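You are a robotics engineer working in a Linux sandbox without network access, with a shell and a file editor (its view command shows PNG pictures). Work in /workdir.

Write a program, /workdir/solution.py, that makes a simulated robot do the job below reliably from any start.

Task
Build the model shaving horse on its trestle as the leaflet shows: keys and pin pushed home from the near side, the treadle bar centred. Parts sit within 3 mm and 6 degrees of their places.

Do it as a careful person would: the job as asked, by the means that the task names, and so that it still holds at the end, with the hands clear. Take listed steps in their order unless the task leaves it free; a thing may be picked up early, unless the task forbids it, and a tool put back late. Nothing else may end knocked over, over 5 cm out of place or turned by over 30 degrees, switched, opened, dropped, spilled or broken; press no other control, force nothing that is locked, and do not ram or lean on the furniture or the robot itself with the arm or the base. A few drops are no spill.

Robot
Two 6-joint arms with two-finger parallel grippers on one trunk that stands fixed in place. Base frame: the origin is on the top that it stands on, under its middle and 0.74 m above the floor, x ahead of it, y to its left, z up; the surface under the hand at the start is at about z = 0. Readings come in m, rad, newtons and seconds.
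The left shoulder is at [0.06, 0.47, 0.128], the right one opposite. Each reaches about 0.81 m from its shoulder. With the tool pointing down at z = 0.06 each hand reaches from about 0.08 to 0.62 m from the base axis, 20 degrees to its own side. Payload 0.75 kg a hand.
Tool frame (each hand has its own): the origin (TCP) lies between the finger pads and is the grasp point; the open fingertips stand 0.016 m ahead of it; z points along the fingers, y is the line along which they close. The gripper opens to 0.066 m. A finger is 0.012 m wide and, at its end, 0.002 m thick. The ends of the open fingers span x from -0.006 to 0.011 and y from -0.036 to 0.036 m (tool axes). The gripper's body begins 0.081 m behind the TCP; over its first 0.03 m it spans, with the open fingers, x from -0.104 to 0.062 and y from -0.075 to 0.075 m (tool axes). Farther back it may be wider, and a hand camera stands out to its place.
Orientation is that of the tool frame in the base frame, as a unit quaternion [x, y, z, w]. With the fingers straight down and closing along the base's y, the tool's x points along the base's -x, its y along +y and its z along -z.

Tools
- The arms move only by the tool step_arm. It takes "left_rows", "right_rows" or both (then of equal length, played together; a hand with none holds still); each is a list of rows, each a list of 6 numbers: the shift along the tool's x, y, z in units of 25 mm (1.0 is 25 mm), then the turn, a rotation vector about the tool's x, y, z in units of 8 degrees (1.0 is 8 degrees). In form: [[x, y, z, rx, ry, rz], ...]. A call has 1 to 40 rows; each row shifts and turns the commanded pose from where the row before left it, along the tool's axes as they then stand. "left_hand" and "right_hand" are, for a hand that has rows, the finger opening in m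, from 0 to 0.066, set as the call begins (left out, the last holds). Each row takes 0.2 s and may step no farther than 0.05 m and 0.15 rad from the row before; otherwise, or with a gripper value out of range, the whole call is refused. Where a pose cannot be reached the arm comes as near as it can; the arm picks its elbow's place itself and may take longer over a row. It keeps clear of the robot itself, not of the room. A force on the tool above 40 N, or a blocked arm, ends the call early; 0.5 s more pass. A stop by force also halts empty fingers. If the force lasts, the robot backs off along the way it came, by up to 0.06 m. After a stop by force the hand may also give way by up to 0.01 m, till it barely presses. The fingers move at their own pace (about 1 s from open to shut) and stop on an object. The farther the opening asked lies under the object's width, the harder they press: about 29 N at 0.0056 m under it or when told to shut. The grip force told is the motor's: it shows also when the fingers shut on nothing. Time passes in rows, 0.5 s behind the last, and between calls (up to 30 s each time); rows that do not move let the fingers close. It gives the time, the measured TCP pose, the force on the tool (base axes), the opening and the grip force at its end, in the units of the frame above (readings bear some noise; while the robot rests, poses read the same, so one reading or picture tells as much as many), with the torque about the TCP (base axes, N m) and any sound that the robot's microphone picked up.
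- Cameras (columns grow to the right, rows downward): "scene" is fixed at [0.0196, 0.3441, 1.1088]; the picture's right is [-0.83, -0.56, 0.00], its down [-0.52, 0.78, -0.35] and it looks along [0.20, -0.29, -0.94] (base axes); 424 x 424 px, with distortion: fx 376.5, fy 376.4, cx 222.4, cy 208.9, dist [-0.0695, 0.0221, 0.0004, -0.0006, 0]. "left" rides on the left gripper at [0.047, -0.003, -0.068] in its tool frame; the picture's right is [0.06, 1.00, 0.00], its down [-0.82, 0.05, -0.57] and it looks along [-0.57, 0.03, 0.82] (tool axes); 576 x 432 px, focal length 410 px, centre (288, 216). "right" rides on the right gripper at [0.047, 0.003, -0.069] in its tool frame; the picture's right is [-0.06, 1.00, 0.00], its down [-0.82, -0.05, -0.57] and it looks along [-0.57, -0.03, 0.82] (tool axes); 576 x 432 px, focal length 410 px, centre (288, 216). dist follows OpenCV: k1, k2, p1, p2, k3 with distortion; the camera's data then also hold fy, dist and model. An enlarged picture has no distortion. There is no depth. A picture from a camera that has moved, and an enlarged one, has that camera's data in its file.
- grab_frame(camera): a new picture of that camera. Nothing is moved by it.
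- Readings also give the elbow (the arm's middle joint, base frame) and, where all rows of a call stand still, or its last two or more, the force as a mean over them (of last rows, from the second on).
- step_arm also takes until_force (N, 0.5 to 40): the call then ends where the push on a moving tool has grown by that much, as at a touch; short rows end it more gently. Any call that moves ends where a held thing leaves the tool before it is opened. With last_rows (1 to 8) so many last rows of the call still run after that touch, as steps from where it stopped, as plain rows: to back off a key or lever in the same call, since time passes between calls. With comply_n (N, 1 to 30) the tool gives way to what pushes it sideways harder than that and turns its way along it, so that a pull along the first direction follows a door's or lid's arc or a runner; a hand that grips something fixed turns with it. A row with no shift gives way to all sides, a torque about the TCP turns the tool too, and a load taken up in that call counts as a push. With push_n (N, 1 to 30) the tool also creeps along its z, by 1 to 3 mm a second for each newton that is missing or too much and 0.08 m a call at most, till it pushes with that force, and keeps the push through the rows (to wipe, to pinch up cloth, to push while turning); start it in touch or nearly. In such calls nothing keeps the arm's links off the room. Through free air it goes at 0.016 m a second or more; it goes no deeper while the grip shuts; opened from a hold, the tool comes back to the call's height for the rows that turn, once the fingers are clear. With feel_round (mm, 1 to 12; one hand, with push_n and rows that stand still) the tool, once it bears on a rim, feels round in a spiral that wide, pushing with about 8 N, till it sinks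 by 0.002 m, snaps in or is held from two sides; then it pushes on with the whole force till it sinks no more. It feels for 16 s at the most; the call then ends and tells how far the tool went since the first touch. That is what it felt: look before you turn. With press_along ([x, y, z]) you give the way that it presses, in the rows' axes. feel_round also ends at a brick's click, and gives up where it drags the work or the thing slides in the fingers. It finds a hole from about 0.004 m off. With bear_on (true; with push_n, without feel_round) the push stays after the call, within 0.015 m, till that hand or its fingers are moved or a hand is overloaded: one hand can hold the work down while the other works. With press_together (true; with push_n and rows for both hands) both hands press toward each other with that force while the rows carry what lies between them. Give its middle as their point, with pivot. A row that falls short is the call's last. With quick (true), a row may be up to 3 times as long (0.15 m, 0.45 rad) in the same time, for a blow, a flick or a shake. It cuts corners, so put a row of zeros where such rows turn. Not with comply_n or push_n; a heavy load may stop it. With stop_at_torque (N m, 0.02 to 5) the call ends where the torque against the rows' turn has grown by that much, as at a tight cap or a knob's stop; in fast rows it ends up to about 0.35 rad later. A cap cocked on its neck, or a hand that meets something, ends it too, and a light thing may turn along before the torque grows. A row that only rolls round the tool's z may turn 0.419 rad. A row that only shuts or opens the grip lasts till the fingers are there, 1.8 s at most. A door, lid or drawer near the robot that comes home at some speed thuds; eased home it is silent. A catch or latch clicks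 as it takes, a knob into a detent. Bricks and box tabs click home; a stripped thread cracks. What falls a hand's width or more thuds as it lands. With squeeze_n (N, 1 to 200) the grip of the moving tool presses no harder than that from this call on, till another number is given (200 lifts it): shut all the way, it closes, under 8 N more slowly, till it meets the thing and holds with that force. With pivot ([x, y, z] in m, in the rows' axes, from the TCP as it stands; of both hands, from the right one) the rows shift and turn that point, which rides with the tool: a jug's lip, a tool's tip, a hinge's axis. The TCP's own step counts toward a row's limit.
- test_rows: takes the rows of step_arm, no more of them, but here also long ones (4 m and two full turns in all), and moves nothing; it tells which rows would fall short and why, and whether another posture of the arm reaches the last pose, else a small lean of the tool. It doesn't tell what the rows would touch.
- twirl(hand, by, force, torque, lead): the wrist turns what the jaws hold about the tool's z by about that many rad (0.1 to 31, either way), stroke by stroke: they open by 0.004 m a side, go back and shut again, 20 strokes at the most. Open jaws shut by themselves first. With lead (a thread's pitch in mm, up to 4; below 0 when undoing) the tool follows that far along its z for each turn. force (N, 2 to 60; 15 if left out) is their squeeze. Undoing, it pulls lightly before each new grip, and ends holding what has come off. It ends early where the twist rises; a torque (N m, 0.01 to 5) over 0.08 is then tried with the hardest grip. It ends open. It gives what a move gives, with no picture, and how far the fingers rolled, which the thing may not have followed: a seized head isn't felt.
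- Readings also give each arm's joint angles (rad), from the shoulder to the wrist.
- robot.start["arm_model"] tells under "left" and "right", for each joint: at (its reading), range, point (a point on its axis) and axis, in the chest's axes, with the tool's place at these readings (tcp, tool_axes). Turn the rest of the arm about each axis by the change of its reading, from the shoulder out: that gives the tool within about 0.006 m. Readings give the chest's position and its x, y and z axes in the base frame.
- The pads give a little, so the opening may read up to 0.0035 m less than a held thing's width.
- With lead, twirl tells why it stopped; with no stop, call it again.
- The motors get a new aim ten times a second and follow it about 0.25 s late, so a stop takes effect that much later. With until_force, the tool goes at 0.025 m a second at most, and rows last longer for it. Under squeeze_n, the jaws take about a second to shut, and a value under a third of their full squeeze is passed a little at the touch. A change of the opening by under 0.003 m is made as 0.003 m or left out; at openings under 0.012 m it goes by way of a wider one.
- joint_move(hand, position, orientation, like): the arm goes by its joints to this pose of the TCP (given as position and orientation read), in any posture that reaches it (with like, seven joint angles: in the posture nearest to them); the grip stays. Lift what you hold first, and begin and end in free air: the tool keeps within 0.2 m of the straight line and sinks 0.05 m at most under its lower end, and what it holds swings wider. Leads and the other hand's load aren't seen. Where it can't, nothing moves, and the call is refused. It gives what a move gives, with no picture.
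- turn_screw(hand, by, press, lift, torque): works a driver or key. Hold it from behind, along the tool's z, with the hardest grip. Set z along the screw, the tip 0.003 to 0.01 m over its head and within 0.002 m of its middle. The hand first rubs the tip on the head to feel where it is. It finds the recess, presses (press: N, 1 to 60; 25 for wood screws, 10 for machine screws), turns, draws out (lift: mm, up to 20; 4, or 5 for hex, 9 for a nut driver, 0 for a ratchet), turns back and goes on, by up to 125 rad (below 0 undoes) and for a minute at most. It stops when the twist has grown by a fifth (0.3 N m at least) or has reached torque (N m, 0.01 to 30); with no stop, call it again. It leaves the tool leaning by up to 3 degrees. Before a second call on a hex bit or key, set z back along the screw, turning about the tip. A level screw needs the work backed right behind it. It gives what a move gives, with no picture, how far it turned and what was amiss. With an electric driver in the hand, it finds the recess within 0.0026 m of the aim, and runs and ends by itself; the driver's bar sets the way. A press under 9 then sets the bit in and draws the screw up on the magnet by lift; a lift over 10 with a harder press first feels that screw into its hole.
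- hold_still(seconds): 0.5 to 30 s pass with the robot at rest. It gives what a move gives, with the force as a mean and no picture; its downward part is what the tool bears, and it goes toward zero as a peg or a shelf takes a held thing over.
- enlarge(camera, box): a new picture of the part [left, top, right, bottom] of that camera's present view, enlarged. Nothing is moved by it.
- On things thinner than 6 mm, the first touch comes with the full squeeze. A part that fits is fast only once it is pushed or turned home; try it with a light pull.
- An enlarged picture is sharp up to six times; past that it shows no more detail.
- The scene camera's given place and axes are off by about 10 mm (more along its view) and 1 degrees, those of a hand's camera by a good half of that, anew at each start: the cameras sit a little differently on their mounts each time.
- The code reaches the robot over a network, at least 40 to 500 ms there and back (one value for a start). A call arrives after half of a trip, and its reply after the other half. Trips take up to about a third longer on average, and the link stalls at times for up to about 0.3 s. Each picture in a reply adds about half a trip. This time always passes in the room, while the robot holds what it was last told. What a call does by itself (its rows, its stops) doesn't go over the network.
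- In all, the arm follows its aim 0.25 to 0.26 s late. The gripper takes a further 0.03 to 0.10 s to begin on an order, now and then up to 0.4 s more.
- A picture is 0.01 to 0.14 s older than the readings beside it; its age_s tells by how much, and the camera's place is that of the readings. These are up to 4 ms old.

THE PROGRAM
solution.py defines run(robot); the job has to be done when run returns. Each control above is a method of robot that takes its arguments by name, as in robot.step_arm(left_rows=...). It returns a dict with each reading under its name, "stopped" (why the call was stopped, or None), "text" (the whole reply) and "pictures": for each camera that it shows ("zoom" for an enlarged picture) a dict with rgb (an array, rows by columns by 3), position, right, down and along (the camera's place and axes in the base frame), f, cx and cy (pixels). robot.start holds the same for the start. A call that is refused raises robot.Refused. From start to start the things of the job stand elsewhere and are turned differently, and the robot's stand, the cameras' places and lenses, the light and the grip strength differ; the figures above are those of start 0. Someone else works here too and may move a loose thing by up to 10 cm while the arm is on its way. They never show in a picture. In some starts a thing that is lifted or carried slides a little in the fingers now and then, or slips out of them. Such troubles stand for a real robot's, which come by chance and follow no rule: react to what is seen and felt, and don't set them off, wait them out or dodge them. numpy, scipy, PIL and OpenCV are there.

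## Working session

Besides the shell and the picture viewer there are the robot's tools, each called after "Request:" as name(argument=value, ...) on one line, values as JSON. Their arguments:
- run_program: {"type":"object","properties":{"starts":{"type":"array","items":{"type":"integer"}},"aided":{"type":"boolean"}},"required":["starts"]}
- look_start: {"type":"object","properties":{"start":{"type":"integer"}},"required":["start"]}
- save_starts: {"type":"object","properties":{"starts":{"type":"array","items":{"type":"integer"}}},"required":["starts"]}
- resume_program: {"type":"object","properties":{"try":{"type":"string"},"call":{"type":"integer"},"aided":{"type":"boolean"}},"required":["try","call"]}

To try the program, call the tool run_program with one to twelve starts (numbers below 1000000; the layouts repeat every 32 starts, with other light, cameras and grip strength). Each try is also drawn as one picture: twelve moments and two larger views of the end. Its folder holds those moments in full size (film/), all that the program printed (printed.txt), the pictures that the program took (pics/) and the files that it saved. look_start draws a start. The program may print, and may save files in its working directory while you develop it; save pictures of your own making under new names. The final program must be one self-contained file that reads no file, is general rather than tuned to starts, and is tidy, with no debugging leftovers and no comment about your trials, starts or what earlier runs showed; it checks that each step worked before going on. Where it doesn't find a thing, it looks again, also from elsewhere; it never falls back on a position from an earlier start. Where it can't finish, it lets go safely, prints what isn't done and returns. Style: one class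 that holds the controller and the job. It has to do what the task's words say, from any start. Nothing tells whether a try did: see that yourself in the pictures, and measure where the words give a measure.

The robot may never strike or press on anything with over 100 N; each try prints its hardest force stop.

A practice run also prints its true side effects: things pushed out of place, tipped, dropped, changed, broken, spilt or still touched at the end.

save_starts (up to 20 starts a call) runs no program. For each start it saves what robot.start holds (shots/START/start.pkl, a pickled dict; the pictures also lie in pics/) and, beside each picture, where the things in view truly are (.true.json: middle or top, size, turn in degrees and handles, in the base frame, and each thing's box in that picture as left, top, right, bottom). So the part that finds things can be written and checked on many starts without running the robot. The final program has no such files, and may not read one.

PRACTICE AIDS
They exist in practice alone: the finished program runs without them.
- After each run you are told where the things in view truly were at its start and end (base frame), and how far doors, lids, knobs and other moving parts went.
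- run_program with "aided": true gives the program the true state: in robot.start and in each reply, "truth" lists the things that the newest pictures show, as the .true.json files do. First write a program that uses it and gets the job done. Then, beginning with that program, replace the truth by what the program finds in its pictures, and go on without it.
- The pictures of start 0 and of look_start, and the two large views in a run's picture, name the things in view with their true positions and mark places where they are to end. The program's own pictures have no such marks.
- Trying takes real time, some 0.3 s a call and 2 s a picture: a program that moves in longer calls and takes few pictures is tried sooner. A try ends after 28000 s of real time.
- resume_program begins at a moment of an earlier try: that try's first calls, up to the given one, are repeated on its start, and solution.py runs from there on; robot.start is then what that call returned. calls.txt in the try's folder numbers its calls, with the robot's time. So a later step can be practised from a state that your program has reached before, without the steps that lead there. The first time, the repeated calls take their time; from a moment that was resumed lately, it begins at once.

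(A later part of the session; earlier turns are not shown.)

```bash
cd /workdir && cat src/c_vision.py src/c_vision2.py
```

```text
# ---------------------------------------------------------------- pictures

EDGE_BIAS = (0.3, 0.1 * MM)


def lens_of(picture):
    return dict(focal=picture['f'], centre=np.array([picture['cx'], picture['cy']]) - 0.5,
                size=np.array(np.shape(picture['rgb'])[1::-1]))


def make_view(picture):
    """A hand camera's picture, with the camera's pose as given."""
    rgb = np.asarray(picture['rgb'])
    axes = Rotation.from_matrix(np.c_[picture['right'], picture['down'], picture['along']]).as_matrix()
    return Record(rgb=rgb, tone=cv2.GaussianBlur(np.sqrt(rgb.astype(np.float32) + 8), (0, 0), 0.7), **lens_of(picture),
                  frame=pose(picture['position'], axes), blockers=[], balls=None, freedoms=(), creep=np.eye(4))


def project(view, points):
    """Pixels and depths of points."""
    local = (points - view.frame[:3, 3]) @ view.frame[:3, :3]
    depth = np.maximum(local[..., 2], 0.005)
    return local[..., :2] / depth[..., None] * view.focal + view.centre, depth


def point_at(view, pixels, height):
    """Where the rays of pixels meet the level plane at a height."""
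    rays = (pixels - view.centre) / view.focal @ view.frame[:3, :2].T + view.frame[:3, 2]
    return view.frame[:3, 3] + rays * (height - view.frame[2, 3]) / np.minimum(rays[..., 2:], -0.05)


def in_picture(view, pixels, margin=3):
    return np.all((pixels >= margin) & (pixels < view.size - 1 - margin), axis=-1)


def lookup(image, pixels):
    pixels = pixels.astype(np.float32)
    return cv2.remap(image, pixels[..., 0], pixels[..., 1], cv2.INTER_LINEAR, borderMode=cv2.BORDER_REPLICATE)


def in_sight(eye, points, centres, radii):
    """Which points no ball hides from the eye."""
    lengths = length(points - eye, axis=1)[:, None]
    along = unit(points - eye) @ (centres - eye).T
    nearest = np.clip(along, 0, lengths)
    return np.all(np.sum((centres - eye) ** 2, 1) - 2 * along * nearest + nearest ** 2 > radii ** 2, 1)


def visible_edges(view, model, frame, others=(), pitch=4.0):
    """Samples of the edges that a model shows in a view, with their normals in the picture.

    The samples of one line share its error, so the more there are, the less say each has.
    """
    eye = view.frame[:3, 3]
    sight = place(inverse(frame), eye) - model.points
    facing = np.einsum('nkj,nj->nk', model.normals, sight) > 0
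    outline = facing[:, 0] != facing[:, 1]
    density = length(np.cross(model.tangents, sight), axis=1) / np.sum(sight ** 2, 1)
    index = np.flatnonzero((outline | (facing.all(1) & model.sharp))
                           & (model.rank < density * view.focal * model.spacing / pitch))
    points = place(frame, model.points[index])
    pixels, depth = project(view, points)
    keep = in_picture(view, pixels) & (depth > 0.03)
    for other, other_frame in [(model, frame), *others, *view.blockers]:
        keep[keep] = thickness(other, other_frame, eye, points[keep]) < 0.3 * MM
    if view.balls:
        keep[keep] = in_sight(eye, points[keep], *view.balls)
    index, points, pixels = index[keep], points[keep], pixels[keep]
    along = unit(project(view, points + model.tangents[index] @ frame[:3, :3].T * 0.1 * MM)[0] - pixels)
    weight, lines = np.where(outline[index], 1.0, 0.5), model.lines[index]
    shared = np.bincount(lines)[lines] * (EDGE_BIAS[0] ** 2 + (EDGE_BIAS[1] * view.focal / depth[keep]) ** 2)
    return Record(points=points, pixels=pixels, across=np.c_[-along[:, 1], along[:, 0]],
                  weight=weight, say=weight / (1 + shared * pitch / 8))


def edge_strength(slope):
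    return 1 - 1 / (1 + (np.maximum(slope - 0.12, 0) / 0.35) ** 2)


def edge_maps(view):
    """For each of eight bearings, how near each pixel is to a picture edge that runs across that bearing."""
    right, down = (cv2.Sobel(view.tone, -1, *order, scale=0.25) for order in ((1, 0), (0, 1)))
    xx, xy, yy = (cv2.GaussianBlur(np.einsum('ijk,ijk->ij', *pair), (0, 0), 1) for pair in ((right, right), (right, down), (down, down)))
    strength, doubled = edge_strength(np.sqrt(xx + yy)), np.arctan2(2 * xy, xx - yy)
    return np.array([cv2.GaussianBlur(cv2.dilate(strength * np.exp(5 * np.cos(doubled - k * np.pi / 4) - 5), np.ones((3, 3))), (0, 0), 1.5)
                     for k in range(8)])


def edge_peaks(view, edges, reach, count=4):
    """Offsets and strengths of the strongest picture edges across each sample."""
    steps = np.arange(-reach - 2, reach + 3)
    line = edges.pixels[:, None] + edges.across[:, None] * steps[:, None]
    along = edges.across[:, None, ::-1] * [1.5, -1.5]
    profile = sum(lookup(view.tone, line + side * along) for side in (-1, 0, 1)) / 3
    slope = length(profile[:, 2:] - profile[:, :-2], axis=2)
    before, here, after = slope[:, :-2], slope[:, 1:-1], slope[:, 2:]
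    strength = np.where((here >= before) & (here > after), here, 0)
    offset = steps[2:-2] + np.clip(0.5 * (before - after) / np.minimum(before - 2 * here + after, -1e-6), -0.5, 0.5)
    best = np.argsort(-strength, 1)[:, :count]
    return np.take_along_axis(offset, best, 1), edge_strength(np.take_along_axis(strength, best, 1))


def mouth_excess(view, face):
    """By how much, in width and height together, a key hole's mouth in the middle of a face is larger than the hole."""
    excess = 0.0
    for across, along, size in ((X, Z, KEY_HOLE[0]), (Z, X, KEY_HOLE[1])):
        steps = np.arange(-size / 2 - 2.6, size / 2 + 2.6, 0.1)
        points = (steps[:, None, None] * across + np.linspace(-3, 3, 40)[:, None] * along) * MM
        profile = lookup(view.tone, project(view, place(face, points))[0]).mean(1)
        slope = length(profile[4:] - profile[:-4], axis=1)
        edges = steps[3:-3][(slope[1:-1] > 0.25) & (slope[1:-1] >= np.maximum(slope[:-2], slope[2:]))]
        excess += edges.max(initial=size / 2) - edges.min(initial=-size / 2) - size
    return excess * MM


def freedom(centre, shift, angle, axes=np.eye(3)):
    """A way in which poses may be off: spreads of shifts along, and of turns about, axes through a centre.

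    Its amounts, counted in those spreads, are how far they are taken to be off.
    """
    return Record(centre=np.array(centre), basis=block_diag(axes * shift, axes * angle), amounts=np.zeros(6))


def moved(frame, *freedoms):
    for each in reversed(freedoms):
        twist = each.basis @ each.amounts
        frame = pose(each.centre + twist[:3], turn(twist[3:])) @ shifted(frame, -each.centre)
    return frame


def freedoms_of(items):
    return list({id(each): each for item in items for each in item.freedoms}.values())


def set_amounts(freedoms, amounts):
    for each, six in zip(freedoms, amounts.reshape(-1, 6)):
        each.amounts = six


def body(model, frame, *freedoms, held=False):
    """A model to be fitted; one that is held has moved in each view by that view's creep."""
    return Record(model=model, frame=frame, freedoms=freedoms, held=held)


def changed(record, **fields):
    return Record(**{**vars(record), **fields})


def pixel_rates(view, points, freedom):
    """How the pixels of points move with a freedom's amounts."""
    pixels, depth = project(view, points)
    axes, slant = view.frame[:3, :3].T, (pixels - view.centre) / view.focal
    pull = (axes[:2] - slant[:, :, None] * axes[2]) * (view.focal / depth)[:, None, None]
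    return np.concatenate([pull, np.cross((points - freedom.centre)[:, None], pull)], 2) @ freedom.basis


def moving_edges(views, bodies, others, free, pitch, reach):
    """The edge samples of bodies in views that the free freedoms move, with their rates and the picture edges near them."""
    frames, samples = [moved(item.frame, *item.freedoms) for item in bodies], []
    for (v, view), (k, item) in itertools.product(enumerate(views), enumerate(bodies)):
        solids = [(each.model, view.creep @ frame if each.held else frame) for each, frame in zip(bodies, frames)]
        signs = [(id(each) in map(id, item.freedoms)) - (id(each) in map(id, view.freedoms)) for each in free]
        view = changed(view, frame=moved(view.frame, *view.freedoms))
        edges = any(signs) and visible_edges(view, *solids[k], [*others, *solids[:k], *solids[k + 1:]], pitch)
        if edges and len(edges.points):
            edges.rates = np.concatenate([sign * pixel_rates(view, edges.points, each) if sign else np.zeros((len(edges.points), 2, 6))
                                          for sign, each in zip(signs, free)], 2)
            edges.rows = np.einsum('ni,nij->nj', edges.across, edges.rates)
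            edges.view, edges.body = np.outer([v, k], np.ones(len(edges.points), int))
            edges.offsets, edges.strengths = edge_peaks(view, edges, reach)
            samples.append(vars(edges))
    return Record(**{name: np.concatenate([each[name] for each in samples]) for name in samples[0]}) if samples else None


def fit(views, bodies, others=(), free=None, spread=2.5):
    """Move bodies and cameras, within their freedoms or the free ones, till the bodies' edges lie on the pictures' edges.

    Gives the bodies' poses, how many edge samples of each body found an edge in each view, and which share that is.
    """
    free = free or freedoms_of([*views, *bodies])
    amounts, last = np.concatenate([each.amounts for each in free]), False
    information, (hits, totals), votes = np.eye(len(amounts)), np.zeros((2, len(views), len(bodies))), 0.0
    while not last:
        edges, start, last = moving_edges(views, bodies, others, free, 4, int(2 * spread) + 2), amounts, spread < 1
        if edges is None:
            break
        for _ in range(6):
            misses = edges.offsets - (edges.rows @ (amounts - start))[:, None]
            likely = edges.strengths * np.exp(-0.5 * (misses / spread) ** 2)
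            likely *= edges.say[:, None] / (likely.sum(1, keepdims=True) + 0.25) * 0.3 / spread ** 2
            information = np.eye(len(amounts)) + edges.rows.T @ (edges.rows * likely.sum(1)[:, None])
            amounts = amounts + np.linalg.solve(information, edges.rows.T @ np.sum(likely * misses, 1) - amounts)
            spread = max(0.8, spread * 0.9)
        set_amounts(free, amounts)
        if last:
            found = np.max(edges.strengths * np.exp(-0.5 * (misses / 1.2) ** 2), 1)
            np.add.at(hits, (edges.view, edges.body), edges.weight * found)
            np.add.at(totals, (edges.view, edges.body), edges.weight)
            votes = np.sqrt(edges.weight * edges.say) @ found
    share = hits.sum() / max(totals.sum(), 5)
    return Record(frames=[moved(item.frame, *item.freedoms) for item in bodies], amounts=amounts, information=information,
                  hits=hits, totals=totals, shares=hits.sum(0) / np.maximum(totals.sum(0), 5), share=share,
                  merit=1.6 * votes * share - 0.25 * amounts @ amounts)


def promising_starts(views, edges, first, count):
    """Some unlike amounts, found by climbing from many at random, for which edge samples come near like picture edges."""
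    random, maps = np.random.default_rng(1), np.array([edge_maps(view) for view in views])
    layers = 8 * edges.view + np.round(np.arctan2(*edges.across.T[::-1]) * 8 / np.pi).astype(int) % 8
    votes, wide = np.sqrt(edges.weight * edges.say), np.abs(edges.rates).max((0, 1)) > 2.5
    rows, rates = edges.rows[:, wide], edges.rates[:, :, wide].astype(np.float32)
    stride = inverse(np.linalg.cholesky(rows.T @ (rows * votes[:, None]) / votes.sum() / 2 ** 2 + 6 * np.eye(wide.sum())))

    def scores(steps):
        x, y = (np.clip(steps.astype(np.float32) @ rates[:, k].T + edges.pixels[:, k].astype(np.float32) + 0.5, 0,
                        maps.shape[3 - k] - 1).astype(np.int32) for k in (0, 1))
        return maps.ravel()[(layers * maps.shape[2] + y) * maps.shape[3] + x] @ votes - 0.15 * np.sum((first[wide] + steps) ** 2, -1)

    steps = random.normal(size=(600 * count, wide.sum())) * random.uniform(0.3, 1.6, (600 * count, 1))
    steps = steps[np.argsort(-scores(steps))[:10 * count]]
    for size in (1.5, 1.2, 1, 0.7, 0.5, 0.3):
        brood = steps[:, None] + size * random.normal(size=(len(steps), 24, wide.sum())) @ stride * np.linspace(0, 1.5, 24)[:, None]
        steps = brood[np.arange(len(steps)), scores(brood).argmax(1)]
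    starts = [first]
    for step in steps[np.argsort(-scores(steps))]:
        start = first + step @ np.eye(len(first))[wide]
        if len(starts) <= count and all(np.abs(edges.rows @ (start - other)).max() > 4 for other in starts):
            starts.append(start)
    return starts


def best_fit(views, bodies, others=(), free=None, count=3):
    """The best of a fit from where things are taken to be and of fits from some promising places round about."""
    free = free or freedoms_of([*views, *bodies])
    edges, first, results = moving_edges(views, bodies, others, free, 7, 1), np.concatenate([each.amounts for each in free]), []
    for start in promising_starts(views, edges, first, count) if edges else [first]:
        set_amounts(free, start)
        results.append(fit(views, bodies, others, free))
    best = max(results, key=lambda result: result.merit)
    set_amounts(free, best.amounts)
    return best


# ---------------------------------------------------------------- finding things by colour and outline

# Each stuff's colour against the table's, in the terms of log_colours, and its spreads.
STUFFS = {'table': ((0, 0, -0.1), (0.05, 0.04, 0.4)), 'maple': ((0.29, -0.25, 0.4), (0.045, 0.07, 0.38)),
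          'cherry': ((0.53, -0.36, -0.2), (0.05, 0.08, 0.38)), 'walnut': ((0.47, -0.15, -0.45), (0.05, 0.075, 0.33)),
          'brass': ((0, -0.8, 0.15), (0.11, 0.25, 0.4)), 'leather': ((0, -0.37, 0.05), (0.04, 0.05, 0.25)),
          'dark': ((0.33, -0.08, -0.95), (0.04, 0.09, 0.35)), 'paper': ((0.35, -0.03, 0.6), (0.035, 0.06, 0.3))}


def log_colours(view):
    """Each pixel's purpleness, blueness and brightness; the first hardly changes with the light."""
    red, green, blue = cv2.split(np.log(cv2.GaussianBlur(view.rgb.astype(np.float32), (0, 0), 0.8) + 6))
    return cv2.merge([red - green + 0.7 * (blue - green), blue - green, green])


def table_colour(views):
    """The colour of the table, which is the greenest large surface in some views."""
    colours = np.concatenate([log_colours(view)[::6, ::6].reshape(-1, 3) for view in views])
    return np.median(colours[colours[:, 0] < np.percentile(colours[:, 0], 10) + 0.1], 0)


def stuff_shares(view, table):
    """How likely each pixel is to show each stuff."""
    channels = cv2.split(log_colours(view) - np.float32(table))
    odds = {stuff: np.exp(-0.5 * sum(((channel - m) / s) ** 2 for channel, m, s in zip(channels, mean, spread)))
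            / float(np.prod(spread)) for stuff, (mean, spread) in STUFFS.items()}
    total = sum(odds.values()) + 1
    return {stuff: each / total for stuff, each in odds.items()}


def scaled(view, scale, corner=(0, 0), size=None):
    """The lens of a view's picture when it is scaled and then cut from a corner."""
    return changed(view, focal=view.focal * scale, centre=(view.centre + 0.5) * scale - 0.5 - corner,
                   size=view.size * scale if size is None else size)


def sketch(view, model, frame):
    """A picture of a model in which each pixel holds the number of its stuff, from one on."""
    canvas = np.zeros(view.size[::-1], np.uint8)
    for piece in model.pieces:
        pixels, depth = project(view, place(frame, piece.rings.reshape(-1, 3)))
        if piece.stuff and depth.max() > 0.02:
            cv2.fillConvexPoly(canvas, cv2.convexHull(np.int32(np.clip(pixels, -30000, 30000) * 16)),
                               1 + list(STUFFS).index(piece.stuff), shift=4)
    return canvas


def grown(mask, by):
    return cv2.dilate(mask.astype(np.uint8), cv2.getStructuringElement(cv2.MORPH_ELLIPSE, (2 * by + 1,) * 2)) > 0


def ground_points(view):
    """Where each pixel's ray meets the table's plane."""
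    return point_at(view, np.mgrid[:view.size[0], :view.size[1]].T, 0.0)


def evidence(view, model, solids, limits):
    """For the table and each stuff of a model, where a view shows it and where another.

    Left out is what solids cover or lies off limits; shadows and sheens speak against nothing.
    """
    ground = ground_points(view)[..., :2]
    covered = np.any((ground < limits[0]) | (ground > limits[1]), -1)
    for other, frame in [*solids, *view.blockers]:
        covered |= sketch(view, other, frame) > 0
    free, shares = np.float32(~grown(covered, 3)), stuff_shares(view, view.arm.table)
    known = sum(share for stuff, share in shares.items() if stuff in model.stuffs or stuff not in ('dark', 'paper'))
    return {stuff: cv2.merge([shares[stuff] * free, (known - shares[stuff]) * free]) for stuff in {*model.stuffs, 'table'}}


def patches_of(view, signs, kind):
    """The middles of the patches in a view that could be part of a thing of some kind."""
    _, _, stats, middles = cv2.connectedComponentsWithStats(np.uint8(signs[kind.stuff][..., 0] > 0.5))
    points = point_at(view, middles[1:], 0.012)
    areas = stats[1:, cv2.CC_STAT_AREA] * (project(view, points)[1] / view.focal) ** 2
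    whole = np.prod(np.sort(np.ptp(kind.model.corners, axis=0))[1:])
    return points[(areas > 0.06 * whole) & (areas < 3 * whole)]


def match_outline(view, signs, model, frames, slack):
    """Slide a model's outline, in each of some poses at one place, over a view's evidence.

    Gives for each pose the share of its area that is borne out, and where it then stands.
    """
    middle = place(frames, model.middle[None])[:, 0].mean(0)
    pixel, depth = project(view, middle)
    scale = min(1.0, 30 * depth / (model.radius * view.focal))
    half, slide = 44, int(slack * view.focal * scale / depth) + 1
    corner = np.round((pixel + 0.5) * scale) - half
    small = scaled(view, scale, corner, (2 * half, 2 * half))
    cut = np.c_[np.eye(2), slide - corner]
    patches = {stuff: cv2.warpAffine(cv2.resize(signs[stuff], None, fx=scale, fy=scale, interpolation=cv2.INTER_AREA),
                                     cut, (2 * (half + slide),) * 2) for stuff in model.stuffs}
    own = sum(patch[..., 0] for patch in patches.values())
    results = []
    for frame in frames:
        drawn = sketch(small, model, frame)
        scores = -0.7 * cv2.matchTemplate(own, np.float32(grown(drawn, 4) & ~grown(drawn, 1)), cv2.TM_CCORR)
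        for stuff, patch in patches.items():
            scores += cv2.matchTemplate(patch[..., 0] - patch[..., 1],
                                        np.float32(drawn == 1 + list(STUFFS).index(stuff)), cv2.TM_CCORR)
        _, score, _, where = cv2.minMaxLoc(scores)
        start = place(frame, model.middle)
        end = point_at(view, project(view, start)[0] + (np.array(where) - slide) / scale, start[2])
        results.append((score / max(np.count_nonzero(drawn), 1), shifted(frame, end - start)))
    return results


def turned_about_middle(model, frame, angles):
    middle = place(frame, model.middle)
    return pose(middle, spin(Z, angles)) @ shifted(frame, -middle)


def best_outline(view, signs, model, frame, slack):
    """The score and pose of the best match of a model near a pose, however it is turned about the upright."""
    for swing, step in ((180, 9), (18, 6), (6, 2)):
        frames = turned_about_middle(model, frame, np.arange(-swing, swing + 1, step) * DEG)
        score, frame = max(match_outline(view, signs, model, frames, slack), key=lambda result: result[0])
        slack *= 0.4
    return score, frame


def agreement(views_and_signs, model, frame):
    """How far the colours in some views bear out a model at a pose, from -1 to 1."""
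    score, area = 0.0, 0.0
    for view, sign in views_and_signs:
        drawn = sketch(view, model, frame)
        ring = grown(drawn, 7) & ~grown(drawn, 3)
        for stuff in model.stuffs:
            inside = sign[stuff][drawn == 1 + list(STUFFS).index(stuff)].sum(0)
            score += inside[0] - inside[1] - 0.7 * sign[stuff][ring, 0].sum()
            area += inside.sum()
    return score / (area + 60)


def breed(gain, tries, spreads, random):
    """The values of most gain, bred from some tries with ever less scatter."""
    for scatter in 0.6 ** np.arange(7):
        best = np.array(sorted(tries, key=gain)[-5:])
        tries = np.r_[best, np.repeat(best, 10, 0) + scatter * random.normal(0, spreads, (50, len(spreads)))]
    return best[-1]


def cover_colour(views, signs, model, random):
    """The pose in which a model too large for any one view covers most of its own colours and least of others."""
    small = [scaled(view, 1 / 8, size=view.size // 8) for view in views]
    gains = [cv2.resize(sum(sign[stuff][..., 0] for stuff in model.stuffs) - sign['table'] @ np.float32([1, 0.25]),
                        view.size, interpolation=cv2.INTER_AREA) for view, sign in zip(small, signs)]

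    def gain(place_and_yaw):
        frame = flat_pose(*place_and_yaw)
        return sum(each[sketch(view, model, frame) > 0].sum() for view, each in zip(small, gains))

    spots = np.concatenate([point_at(view, np.argwhere(each.T > np.min([0.5, each.max() - 1e-6])), model.middle[2])
                            for view, each in zip(small, gains)])
    tries = np.c_[random.choice(spots[:, :2], 300), random.uniform(-np.pi, np.pi, 300)]
    return flat_pose(*breed(gain, tries, (0.05, 0.08, 0.5), random))


def resting_freedom(model, frame, shift, yaw, height=0.0, tilt=0.0):
    return freedom(place(frame, model.middle), [shift, shift, height], [tilt, tilt, yaw])


def lens_freedom(view, shift, angle):
    return freedom(view.frame[:3, 3], shift, angle)
```

```bash
cd /workdir && cat src/d_arm.py
```

```text
# ---------------------------------------------------------------- the arms

HANDS = ('left', 'right')
JOINT_SLOTS = [0, 1, 3, 4, 5, 6]
JOINT_LIMITS = np.array([[-1.08, -1.0, 0.4, -2.6, 0.25, -2.95], [1.315, 1.16, 2.8, 2.6, 2.16, 2.95]])
WAIST_STOP = np.r_[1.33, np.full(5, np.inf)]
RUN_UP = np.array([0.006, 0.008, 0.007, 0.008, 0.008, 0.008])
NO_CREEP = np.array([0.45, 0.3, 0.43, 0.4, 0.4, 0.5])
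UPPER_ARM, FOREARM, HAND_LENGTH = np.array([0.05955, 0.0, 0.3]), 0.3, 0.19974
WRIST_TO_TOOL = np.array([[0.0, 0, 1], [0, 1, 0], [-1, 0, 0]])
WIDE_OPEN, FINGER_TIP = 0.066, 0.016
NEAR_RIGHT_CORNER = (-0.04, -0.61)
SURVEY_PLACES = ((0.3, 0.4), (0.53, 0.42), (0.53, 0.14), (0.33, 0.0), (0.14, 0.15), (0.08, 0.28), (0.22, 0.27))
# Dip, distance, swing, roll and sideways aim of the views of the trestle that each arm is calibrated with.
TRESTLE_VIEWS = ((80, 0.33, 0, 0, 0.08), (50, 0.38, 30, 40, 0.08), (50, 0.38, -30, -40, 0),
                 (90, 0.3, 0, 70, -0.03), (70, 0.3, 0, -70, 0.05), (35, 0.45, 0, 0, 0))
GLANCES = np.array([*turned(X, [0, 16]), *turned(Y, [-21, 21])])
WINDOW, HOVER, PINCH_GAP, TRACKED = 0.055, 0.0025, 0.0325, 0.25
STANDOFF, HEADROOM, LIFT = 0.014, 0.008 * Z, 0.04 * Z

# Balls (x, y, z and radius) that cover the upper arm, the forearm and the hand without its fingers.
UPPER_BALLS = MM * np.array([[0, 0, 120, 32], [0, 0, 180, 32], [0, 0, 240, 35], [5, 0, 295, 42], [60, 0, 300, 48]])
FORE_BALLS = MM * np.array([[x, 0, 0, 46] for x in (50, 85, 120, 160, 200, 250, 300)])
HAND_BALLS = MM * np.array([[0, y, -85, 24] for y in range(-60, 61, 20)] + [
    [-8, 0, -115, 36], [50, 0, -82, 15], [32, 0, -85, 8], [-88, -8, -120, 31], [-88, 8, -120, 31],
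    [-52, 0, -126, 18], [-5, 0, -155, 40]])
BODY_BALLS = len(UPPER_BALLS) + len(FORE_BALLS) + len(HAND_BALLS)


def read_tool(reply, hand):
    return pose(reply[f'{hand}_position'], Rotation.from_quat(reply[f'{hand}_orientation']).as_matrix())


def link_frames(chain, joints):
    """Poses of the turret, upper arm, forearm, rolled forearm, wrist and tool."""
    angles = np.moveaxis(joints + chain.offsets, -1, 0)
    links = [pose(rotation=spin(Z, chain.side * angles[0])), pose(rotation=spin(Y, angles[1])),
             pose(UPPER_ARM, spin(Y, angles[2] - np.pi / 2)), pose(rotation=spin(X, chain.side * angles[3])),
             pose(X * FOREARM, spin(Y, angles[4])),
             pose(X * HAND_LENGTH, spin(X, chain.side * angles[5]) @ WRIST_TO_TOOL) @ chain.flange]
    return list(itertools.accumulate(links, np.matmul, initial=chain.base))[1:]


def tool_at(chain, joints):
    return link_frames(chain, joints)[-1]


def tool_rates(chain, joints):
    """The tool's twist for a unit turn of each joint, as columns."""
    return twist_between(tool_at(chain, joints), tool_at(chain, joints + 1e-5 * np.eye(6))).T / 1e-5


def joints_for(chain, tool):
    """The joint angles, elbow up and wrist bent down, for tool poses; NaN where they are too far."""
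    tool = inverse(chain.base) @ tool @ inverse(chain.flange)
    wrist = tool[..., :3, 3] - tool[..., :3, 2] * HAND_LENGTH
    span, upper = length(wrist, axis=-1), length(UPPER_ARM)
    span = np.where((span > 0.05) & (span < upper + FOREARM), span, np.nan)
    crank = np.arctan2(UPPER_ARM[0], UPPER_ARM[2])
    heading = np.arctan2(wrist[..., 1], wrist[..., 0])
    lean = (np.arctan2(np.hypot(wrist[..., 0], wrist[..., 1]), wrist[..., 2]) - crank
            - np.arccos((span ** 2 + upper ** 2 - FOREARM ** 2) / (2 * span * upper)))
    bend = np.arccos((span ** 2 - upper ** 2 - FOREARM ** 2) / (2 * upper * FOREARM)) + crank
    rest = spin(Y, np.pi / 2 - lean - bend) @ spin(Z, -heading) @ tool[..., :3, :3] @ WRIST_TO_TOOL.T
    roll, twist = np.arctan2(rest[..., 1, 0], -rest[..., 2, 0]), np.arctan2(rest[..., 0, 1], rest[..., 0, 2])
    nod = np.arccos(np.clip(rest[..., 0, 0], -1, 1))
    angles = [chain.side * heading, lean, bend, chain.side * roll, nod, chain.side * twist]
    return np.stack(angles, -1) - chain.offsets


def joint_room(joints):
    """How far postures are from the nearest joint limit; below zero where they cannot be taken."""
    return np.nan_to_num(np.minimum(joints - JOINT_LIMITS[0], JOINT_LIMITS[1] - joints).min(-1), nan=-1.0)


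def wrist_radius(joints):
    """How far the wrist stands out from the turret's axis."""
    lean, bend = joints[..., 1], joints[..., 2]
    return UPPER_ARM[0] * np.cos(lean) + UPPER_ARM[2] * np.sin(lean) + FOREARM * np.sin(lean + bend)


def hand_axes(heading, pitch=0.0, roll=0.0):
    """Tool axes with the camera looking toward a heading and the fingers leaning that way by pitch."""
    return spin(Z, heading) @ spin(X, roll) @ spin(Y, -pitch) @ np.diag([-1.0, 1, -1])


def finger_balls(gap):
    """Balls that cover both fingers at an opening."""
    rows = ((15, 4, 1, 0), (9, 5, 1.8, 0.3), (2, 5.8, 2.8, 0.7), (-7, 7, 4.2, 1), (-18, 8.5, 6, 1.5),
            (-32, 10, 8.5, 2), (-50, 16, 12, 1), (-66, 10, 13, 1))
    return MM * np.array([[across * half, side * (gap / MM / 2 + radius + toe), z, radius]
                          for z, half, radius, toe in rows for across in (-1, 0, 1) for side in (-1, 1)])


def arm_balls(chain, joints, tool_balls):
    """Centres and radii of the balls on an arm: the upper arm's first, the tool's last."""
    frames = link_frames(chain, joints)
    sets = [(frames[1], UPPER_BALLS), (frames[2], FORE_BALLS), (frames[5], tool_balls)]
    return (np.concatenate([place(frame, balls[:, :3]) for frame, balls in sets], -2),
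            np.concatenate([balls[:, 3] for _, balls in sets]))


def box(low, high, frame=np.eye(4), skin=0.0, drum=False):
    """An obstacle between two corners of a frame, round about its z if it is a drum, and grown on all sides by a skin."""
    low, high = np.asarray(low, float), np.asarray(high, float)
    return Record(back=inverse(frame @ pose((low + high) / 2)), half=(high - low) / 2, skin=skin, drum=drum)


def box_distances(boxes, points, horizon=0.1):
    """Each point's distance from the nearest box, up to a horizon; below zero inside."""
    flat = points.reshape(-1, 3)
    nearest = np.full(len(flat), horizon)
    for obstacle in boxes if len(flat) else ():
        local = np.abs(place(obstacle.back, flat))
        if obstacle.drum:
            local[:, 0], local[:, 1] = np.hypot(local[:, 0], local[:, 1]), 0
        beyond = local - obstacle.half
        farthest = np.maximum(np.maximum(beyond[:, 0], beyond[:, 1]), beyond[:, 2])
        close = np.flatnonzero(farthest - obstacle.skin < nearest)
        outside = length(np.maximum(beyond[close], 0), axis=1)
        nearest[close] = np.minimum(nearest[close], np.where(outside > 0, outside, farthest[close]) - obstacle.skin)
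    return nearest.reshape(points.shape[:-1])


def ball_distances(points, centres, radii):
    """Each point's distance from the nearest ball."""
    batches = np.array_split(points.reshape(-1, 3), points.size // 3000 + 1)
    return np.concatenate([(cdist(batch, centres) - radii).min(1) for batch in batches]).reshape(points.shape[:-1])


def free_room(chain, postures, tool_balls, boxes, beside=None):
    """For each posture and each ball on an arm, the distance to boxes, to the arm itself and to balls beside it."""
    centres, radii = arm_balls(chain, postures, tool_balls)
    distances, hand = box_distances(boxes, centres), (..., slice(-len(tool_balls), None))
    if beside:
        distances = np.minimum(distances, ball_distances(centres, *beside) - 0.015)
    own = length(centres[..., -len(tool_balls):, None, :] - centres[..., None, :3, :], axis=-1).min(-1) - 0.05
    distances[hand] = np.minimum(distances[hand], own)
    return distances - radii


def line_of(start, end, step):
    """Evenly spaced postures after start, up to end."""
    count = int(np.abs(end - start).max() / step) + 1
    return start + (end - start) * (np.arange(1, count + 1) / count)[:, None]


def find_path(start, goal, is_free, random, rounds=400):
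    """Corner postures of a free way between two postures, found by growing a tree from each; or None."""
    def free_part(a, b):
        line = line_of(a, b, 0.04)
        return line[:np.argmin(np.r_[is_free(line), False])]

    def joined(a, b):
        return is_free(line_of(a, b, 0.04)).all()

    if joined(start, goal):
        return [goal]
    trees = [[[start]], [[goal]]]
    weights = np.array([1, 1, 1, 0.4, 0.5, 0.3])
    for attempt in range(rounds):
        spread = 0.25 + attempt / rounds
        aim = start + (goal - start) * random.uniform(-0.1, 1.1, 6) + random.normal([0, -0.25, -0.1, 0, 0, 0], spread)
        aim = np.clip(aim, *JOINT_LIMITS)
        branches = {}
        for k in (attempt % 2, 1 - attempt % 2):
            branch = min(trees[k], key=lambda way: np.abs((way[-1] - aim) * weights).sum())
            grown = free_part(branch[-1], aim)
            if len(grown) < 2:
                break
            branches[k] = branch + [grown[-1]]
            trees[k] += [branch + [grown[len(grown) // 2]], branches[k]]
            aim = grown[-1]
        if len(branches) == 2 and np.allclose(branches[0][-1], branches[1][-1]):
            corners, path = branches[0] + branches[1][-2::-1], [start]
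            while len(corners) > 1:
                far = next((k for k in range(len(corners) - 1, 1, -1) if joined(corners[0], corners[k])), 1)
                corners = corners[far:]
                path.append(corners[0])
            return path[1:]
    return None


def grip_set(tools, widths, costs):
    """Ways to hold a part: the tool's poses in its frame, the fingers' gaps on it, and how poor each hold is."""
    return Record(tools=np.array(tools), widths=np.array(widths), costs=np.array(costs))


def some_grips(grips, which):
    return grip_set(grips.tools[which], grips.widths[which], grips.costs[which])


def pinched(kind, tools, spans, depth):
    """Whether both pads, so far apart, still bear on a part at some depth behind their ends."""
    toes = place(tools, [[0, 0, FINGER_TIP - depth]]) + tools[:, None, :3, 1] * spans[:, None, None] * [[-0.49], [0.49]]
    return np.all(box_distances([box(*ends) for ends in kind.model.bounds], toes) < 0, 1)


@functools.cache
def grips_on(name, askew=False):
    """The grips that lie flat on a part's faces, or else some that are askew and will only do to carry it."""
    kind = next(each for each in KIT if each.name == name)
    boxes, random, grips = [box(*ends) for ends in kind.model.bounds], np.random.default_rng(2), []
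    for (point, axis, width, cost), side in itertools.product(kind.grips, (1, -1)):
        angles, backs = np.reshape(np.meshgrid(np.arange(0, 360, 7.5) * DEG, np.array([0, 7, 10.5, 13]) * MM), (2, -1))
        angles, backs = (np.tile(values, 60 if askew else 1) for values in (angles, backs))
        skews, slides = askew * random.normal(0, [[[15 * DEG]], [[0.2 * kind.model.radius]]], (2, len(angles), 3)) * (1 - axis)
        along = spin(axis, angles) @ np.roll(axis, 1)
        across = np.broadcast_to(side * axis, along.shape)
        axes = Rotation.from_rotvec(skews).as_matrix() @ np.stack([np.cross(across, along), across, along], -1)
        tools = pose(np.multiply(point, MM) + slides - axes[..., 2] * backs[:, None], axes)
        slant = length(skews, axis=1)
        widths = np.round((width + 10 * np.sin(slant)) / np.cos(slant)) * MM
        keep = pinched(kind, tools, width * MM / np.cos(slant), 3 * MM) & (widths < WIDE_OPEN - 4 * MM) & (slant < 35 * DEG)
        for each in np.unique(widths[keep]):
            balls, chosen = np.r_[HAND_BALLS + [0, 0, 0, 8 * MM], finger_balls(each + 2 * MM)], keep & (widths == each)
            keep[chosen] = np.all(box_distances(boxes, place(tools[chosen], balls[:, :3])) > balls[:, 3], 1)
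        costs = cost + 0.7 * (backs / 0.013) ** 3 + 4 * slant + 20 * length(slides, axis=1)
        grips.append((tools[keep], widths[keep], costs[keep]))
    return grip_set(*map(np.concatenate, zip(*grips)))


def opening_for(width):
    return min(width + 12 * MM, WIDE_OPEN)
```

```bash
cd /workdir && cat src/f_class.py
```

```text
# ---------------------------------------------------------------- the controller and the job

class HorseBuilder:
    """Drives both arms, keeps track of where everything is, and builds the model."""

    def __init__(self, robot):
        self.robot = robot
        self.random = np.random.default_rng(0)
        self.arms = [self.new_arm(name, side) for name, side in zip(HANDS, (-1, 1))]
        self.things = [Record(kind=each, frame=None, state='loose', failures=0, pinches=0, not_at=[]) for each in KIT]
        self.trestle = self.things[0]
        self.trestle.state = 'built'
        self.parts = [self.trestle] + [None] * len(LEAFLET_STEPS)
        self.walls = np.array([0.62, 0.555])
        self.unexplored = [box((0.2, -2, 0), (2, 2, 0.2)), box((-1, -0.33, 0), (2, 0.33, 0.2)),
                           box((0.49, -2, 0), (2, 0.2, 0.27))]
        self.take_readings(robot.start, True)

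    @property
    def built(self):
        return [part for part in self.parts if part and part.state == 'built']

    # ------------------------------------------------------------ moving

    def new_arm(self, name, side):
        drawn = Record(side=side, base=pose((0.06, -side * 0.47, 0.128)), offsets=np.zeros(6), flange=np.eye(4))
        arm = Record(name=name, side=side, drawn=drawn, chain=changed(drawn, flange=at(x=3.3)), fix=np.eye(4),
                     doubt=1.0, load=None, way=np.ones(6), slack=np.zeros((2, 6)), troubles=[])
        arm.mount = inverse(read_tool(self.robot.start, name) @ arm.chain.flange) @ make_view(
            self.robot.start['pictures'][name]).frame
        return arm

    def take_readings(self, reply, reset):
        for arm in self.arms:
            tool, joints = read_tool(reply, arm.name), np.array(reply[f'{arm.name}_joint angles'])[JOINT_SLOTS]
            rates, miss = tool_rates(arm.drawn, joints)[:3], tool[:3, 3] - tool_at(arm.drawn, joints)[:3, 3]
            arm.joints = joints + rates.T @ np.linalg.solve(rates @ rates.T + 0.04 * np.eye(3), miss)
            arm.gap, arm.reading = reply[f'{arm.name}_finger_gap'], list(reply[f'{arm.name}_joint angles'])
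            if reset:
                arm.command, arm.aim = tool, arm.joints

    @staticmethod
    def tool(arm):
        """Where an arm's tool truly is, as far as is known."""
        return arm.fix @ tool_at(arm.chain, arm.joints)

    @staticmethod
    def posture(arm, tool):
        return joints_for(arm.chain, inverse(arm.fix) @ tool)

    def other(self, arm):
        return self.arms[arm is self.arms[0]]

    @staticmethod
    def lag(arm, joints, resting=False):
        """By how much friction and weight leave each joint off its command: the way that it last moved, or so that it stays."""
        reach = length(place(inverse(arm.drawn.base) @ tool_at(arm.drawn, joints), -0.08 * Z)[:2])
        back, forth = arm.slack + [[0.003, 0.012 + 0.06 * reach, 0.015, 0.003, 0.003, 0.003],
                                   [-0.003, 0.002, -0.004, -0.003, -0.003, -0.003]]
        return forth + (back - forth) * (NO_CREEP if resting else arm.way < 0)

    @staticmethod
    def learn_lag(arm, start):
        """Take what an arm in free air lacks of its aim, coming from a posture, as a lesson about its joints' friction."""
        miss = np.clip(arm.joints - arm.aim, -0.02, 0.02)
        telling = (((arm.joints - start) * arm.way > 0.0015) | (miss * arm.way < 0)) & (arm.aim < WAIST_STOP - 0.005)
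        miss *= np.clip(np.abs(miss) / 0.006, 0.5, 0.9) * telling
        arm.slack = np.clip(arm.slack + miss * [arm.way < 0, arm.way > 0], -0.03, 0.03)
        arm.aim = arm.aim + miss

    def command_for(self, arm, joints, resting):
        return tool_at(arm.drawn, np.minimum(joints - self.lag(arm, joints, resting), WAIST_STOP))

    def rows_to(self, arm, joints, resting=False):
        """The rows that take an arm's command to where it brings the joints to a posture."""
        twist, rows = twist_between(arm.command, self.command_for(arm, joints, resting)), []
        count = int(max(length(twist[:3]) / 0.049, length(twist[3:]) / 0.147)) + 1
        for _ in range(count):
            back = arm.command[:3, :3].T
            rows.append(np.r_[back @ twist[:3] / 0.025, back @ twist[3:] / (8 * DEG)] / count)
            arm.command = nudged(arm.command, twist / count)
        return rows

    def follow(self, arm, postures, opening=None, rest=3, **options):
        """Lead an arm through postures, one to a row, and ease off so that it does not creep on; tells whether nothing stopped it."""
        rows = []
        for joints in postures:
            change = joints - arm.aim
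            arm.way, arm.aim = np.where(np.abs(change) > 1e-4, np.sign(change), arm.way), joints
            rows += self.rows_to(arm, joints)
        rows += [np.zeros(6)] * rest + self.rows_to(arm, arm.aim, True)
        if opening is not None:
            options[f'{arm.name}_hand'] = float(np.clip(opening, 0, WIDE_OPEN))
        for batch in np.array_split(rows, (len(rows) + 39) // 40):
            reply = self.robot.step_arm(**{f'{arm.name}_rows': batch.tolist()}, **options)
            self.take_readings(reply, bool(reply['stopped']))
            if 'leant on' in reply['text']:
                arm.troubles.append(arm.joints)
            if reply['stopped'] or 'out of reach' in reply['text']:
                arm.troubles.append(arm.joints)
                if not reply['stopped']:
                    self.renew_command(arm)
                return False
        return True

    def glide(self, arm, tool, pace=0.008):
        """Move a tool straight to a pose, by what it lacks of it; tells whether nothing stopped it."""
        start = self.tool(arm)
        twist = twist_between(start, tool)
        count = int(max(length(twist[:3]) / pace, length(twist[3:]) / 0.04)) + 1
        changes = self.posture(arm, np.array([nudged(start, twist * (k + 1) / count) for k in range(count)])) - arm.joints
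        if not np.abs(changes).max() < 1.5:
            return False
        changes[:, (np.abs(changes).max(0) < 0.0015) & (changes[-1] * arm.way < 0)] = 0
        return self.follow(arm, arm.joints + np.clip(arm.aim - arm.joints, -0.004, 0.004) + changes)

    def approach(self, arm, tool, way, free=True):
        """Back off a little and come to a pose along a way, so that the joints' friction acts the same each time."""
        goal = self.posture(arm, tool)
        run = goal - self.posture(arm, shifted(tool, -5 * MM * way))
        if not np.abs(np.r_[run, goal - arm.joints]).max() < 0.5 or np.any(goal > WAIST_STOP + 0.01):
            return False
        run = np.sign(np.where(np.abs(run) > 0.001, run, arm.way)) * np.maximum(np.abs(run), RUN_UP)
        for postures in (line_of(arm.joints, goal - run, 0.02), goal - run * np.linspace(0.75, 0, 4)[:, None]):
            start = arm.joints
            if not self.follow(arm, postures):
                return False
            if free:
                self.learn_lag(arm, start)
        return True

    def settle(self, arm, tool, way, within=1.2 * MM, tries=4):
        """Come to a pose in free air along a way, and again if the joints' friction leaves too much over."""
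        for _ in range(tries):
            if not self.approach(arm, tool, way):
                return False
            if gap_between(self.tool(arm), tool)[0] < within:
                break
        return True

    def wiggle(self, arm, tool, way, radius):
        """Press toward a pose while circling about it, so that a part finds its way past a rim."""
        shares = np.linspace(0, 1, 25)
        offsets = spin(way, 6 * np.pi * shares) @ unit(np.cross(way, X + Y + Z)) * radius * np.sin(np.pi * shares)[:, None]
        postures = self.posture(arm, shifted(tool, offsets))
        return np.abs(postures - arm.joints).max() < 0.5 and self.follow(arm, postures)

    def relax(self, arm):
        """Stop pressing on whatever holds an arm up."""
        arm.aim = arm.joints
        self.follow(arm, [], rest=0)

    def set_fingers(self, arm, opening):
        self.follow(arm, [], opening, 6)

    def squeeze(self, arm):
        """Shut the fingers, gently till they touch and then firmly; tells whether nothing stopped them."""
        self.relax(arm)
        free = self.follow(arm, [], 0.0, 8, squeeze_n=7)
        return self.follow(arm, [], 0.0 if free else None, 2, squeeze_n=200) and free

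    def renew_command(self, arm):
        """Command an arm to where it is, so that its command, which drifts with each row, is known again."""
        arm.aim, command = arm.joints, self.command_for(arm, arm.joints, True)
        try:
            reply = self.robot.joint_move(hand=arm.name, position=command[:3, 3].tolist(), like=arm.reading,
                                          orientation=Rotation.from_matrix(command[:3, :3]).as_quat().tolist())
        except self.robot.Refused:
            return
        arm.command = command
        self.take_readings(reply, bool(reply['stopped']))

    def standing(self, without=()):
        """The things whose places are known and that are not in a hand."""
        return [thing for thing in self.things
                if thing.frame is not None and thing.state != 'held' and not any(thing is t for t in without)]

    def fixtures(self):
        """Boxes for what stands fast on the table: the walls, the camera's mast, a carton and the arms' bases."""
        front, left = self.walls
        boxes = [box((front, -2, 0), (2, 2, 2)), box((-2, left, 0), (2, 2, 2)),
                 box((-0.02, -0.02, 0), (0.02, 0.02, 1)), box((-0.05, -0.05, 0), (0.05, 0.05, 0.07)),
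                 box((0.35, -2, 0), (2, -0.62, 0.3)), box((-1, -2, 0), (2, -0.6, 0.06))]
        for base in (arm.drawn.base for arm in self.arms):
            boxes += [box((-0.11, -0.11, -1), (0.11, 0.11, -0.046), base, 0.012, True),
                      box(-0.1 * Z, -0.013 * Z, base, 0.065), box((-0.2, -0.06, -0.128), (0, 0.06, -0.045), base)]
        return boxes

    def obstacles(self, without=(), snug=False):
        """Boxes for the table, the fixtures and the things that stand about; snug has the built ones on their seats."""
        boxes = [box((-2, -2, -1), (2, 2, -1.5 * MM)), *self.fixtures(), *self.unexplored]
        for thing in self.standing(without):
            seated = snug and thing.state == 'built' and thing is not self.trestle
            frame = self.homes(thing.stroke.step)[thing.stroke.home] if seated else thing.frame
            boxes += [box(*ends, frame) for ends in thing.kind.model.bounds]
        return boxes

    @staticmethod
    def tool_balls(arm):
        """Balls that cover a hand and what it holds, in the tool's frame."""
        balls = [HAND_BALLS, finger_balls(arm.gap)]
        if arm.load:
            balls.append(np.c_[place(arm.grip, arm.load.kind.balls[:, :3]), arm.load.kind.balls[:, 3]])
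        return np.concatenate(balls)

    def balls(self, arm, joints=None):
        return arm_balls(arm.chain, arm.joints if joints is None else joints, self.tool_balls(arm))

    def travel(self, arm, goal, opening=None):
        """Take an arm to a posture through free air; tells whether it got there."""
        boxes, balls, beside = self.obstacles(), self.tool_balls(arm), self.balls(self.other(arm))
        if opening is not None:
            balls = np.r_[balls, finger_balls(opening)]
        ends = np.array([arm.joints, goal])
        if joint_room(goal) < -0.01:
            return False
        if opening is None and np.abs(goal - arm.joints).max() < 0.04:
            return True
        rooms = free_room(arm.chain, ends, balls, boxes, beside).min(1)

        def is_free(postures):
            nearness = np.abs(postures[:, None] - ends).max(-1)
            wanted = np.minimum(0.025, (rooms - 0.003 + 0.06 * nearness).min(1))
            return (free_room(arm.chain, postures, balls, boxes, beside).min(1) > wanted) & (wrist_radius(postures) > 0.1)

        path = find_path(arm.joints, goal, is_free, self.random)
        if path is None:
            return False
        arm.slack, arm.fix, arm.doubt = arm.slack / 2, np.eye(4), 1.0
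        self.renew_command(arm)
        if not self.follow(arm, np.concatenate([line_of(a, b, 0.08) for a, b in zip([arm.joints] + path, path)]), opening):
            return False
        self.learn_lag(arm, ([ends[0]] + path)[-2])
        return True

    def park(self, arm):
        return self.travel(arm, joints_for(arm.chain, pose((0.33, -arm.side * 0.38, 0.33), hand_axes(arm.side * 20 * DEG, 25 * DEG))))

    # ------------------------------------------------------------ looking

    def look(self, arm, point=None, radius=None):
        """A view from an arm's camera, enlarged to a ball round a point if one is given."""
        camera = self.tool(arm) @ arm.mount
        if point is None:
            picture = self.robot.grab_frame(camera=arm.name)['pictures'][arm.name]
        else:
            whole = Record(frame=camera, **lens_of(self.robot.start['pictures'][arm.name]))
            pixel, depth = project(whole, point)
            half = np.clip(radius / depth * whole.focal / whole.size[1], 1 / 12, 0.5) * whole.size
            pixel = np.clip(pixel, half, whole.size - half)
            picture = self.robot.enlarge(camera=arm.name, box=[int(v) for v in (*(pixel - half), *(pixel + half))])
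            picture = picture['pictures']['zoom']
        return self.placed(changed(make_view(picture), arm=arm, arms=[changed(each) for each in self.arms]))

    def placed(self, view):
        """A view with its camera and both hands where the arms' models put them when it was taken."""
        then = [changed(each, chain=arm.chain) for each, arm in zip(view.arms, self.arms)]
        own, other = then if view.arm is self.arms[0] else then[::-1]
        return changed(view, frame=self.tool(own) @ view.arm.mount, tool=self.tool(own), joints=own.joints, fix=own.fix, doubt=own.doubt,
                       blockers=[(fingers(each.gap, 7 * (each is other)), self.tool(each)) for each in then],
                       balls=arm_balls(other.chain, other.joints, HAND_BALLS))

    def viewpoints(self, arm, point, grid, beside, glances=np.eye(4)):
        """Which of the rows of heading, dip, distance and roll let an arm's camera face a point, but for some glances.

        Gives their numbers, the camera's poses and the postures.
        """
        axes = spin(Z, grid[:, 0]) @ spin(Y, grid[:, 1]) @ spin(X, grid[:, 3])
        cameras = pose(point - axes[:, :, 0] * grid[:, 2:3], axes @ np.c_[Y, Z, X] @ spin(X, -5 * DEG))[:, None] @ glances
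        postures = joints_for(arm.chain, cameras @ inverse(arm.mount))
        keep = (joint_room(postures) > 0.03) & (wrist_radius(postures) > 0.11)
        balls = np.r_[self.tool_balls(arm), finger_balls(WIDE_OPEN)]
        keep[keep] = free_room(arm.chain, postures[keep], balls, self.obstacles(), beside).min(1) > 0.025
        return np.nonzero(keep)[0], cameras[keep], postures[keep]

    def watch(self, arm, point, dip, distance, swings=(0.0,), roll=0.0, subject=None):
        """Point an arm's camera at a point, as nearly in one of the wished ways as there is room for.

        Swings are headings, counted from the arm's own toward the point. Only the subject may stand in the way.
        """
        offsets = np.array(list(itertools.product(np.arange(-60, 61, 20) * DEG, np.arange(-30, 31, 10) * DEG,
                                                  distance * np.array([0, -0.15, 0.15, 0.35]), np.arange(-150, 181, 30) * DEG)))
        grid = np.concatenate([offsets + [self.heading(arm, point) + swing, dip, distance, roll] for swing in swings])
        numbers, cameras, postures = self.viewpoints(arm, point, grid, self.balls(self.other(arm)))
        costs = np.abs(offsets[numbers % len(offsets)]) @ [0.4, 1, 1 / distance, 0.12]
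        for model, frame in self.solids([subject]) if subject else ():
            costs += thickness(model, frame, point, cameras[:, :3, 3]) > 0
        return any(self.travel(arm, postures[k], WIDE_OPEN) for k in np.argsort(costs)[:3])

    @staticmethod
    def heading(arm, point):
        return np.arctan2(*(point - arm.drawn.base[:3, 3])[1::-1])
```

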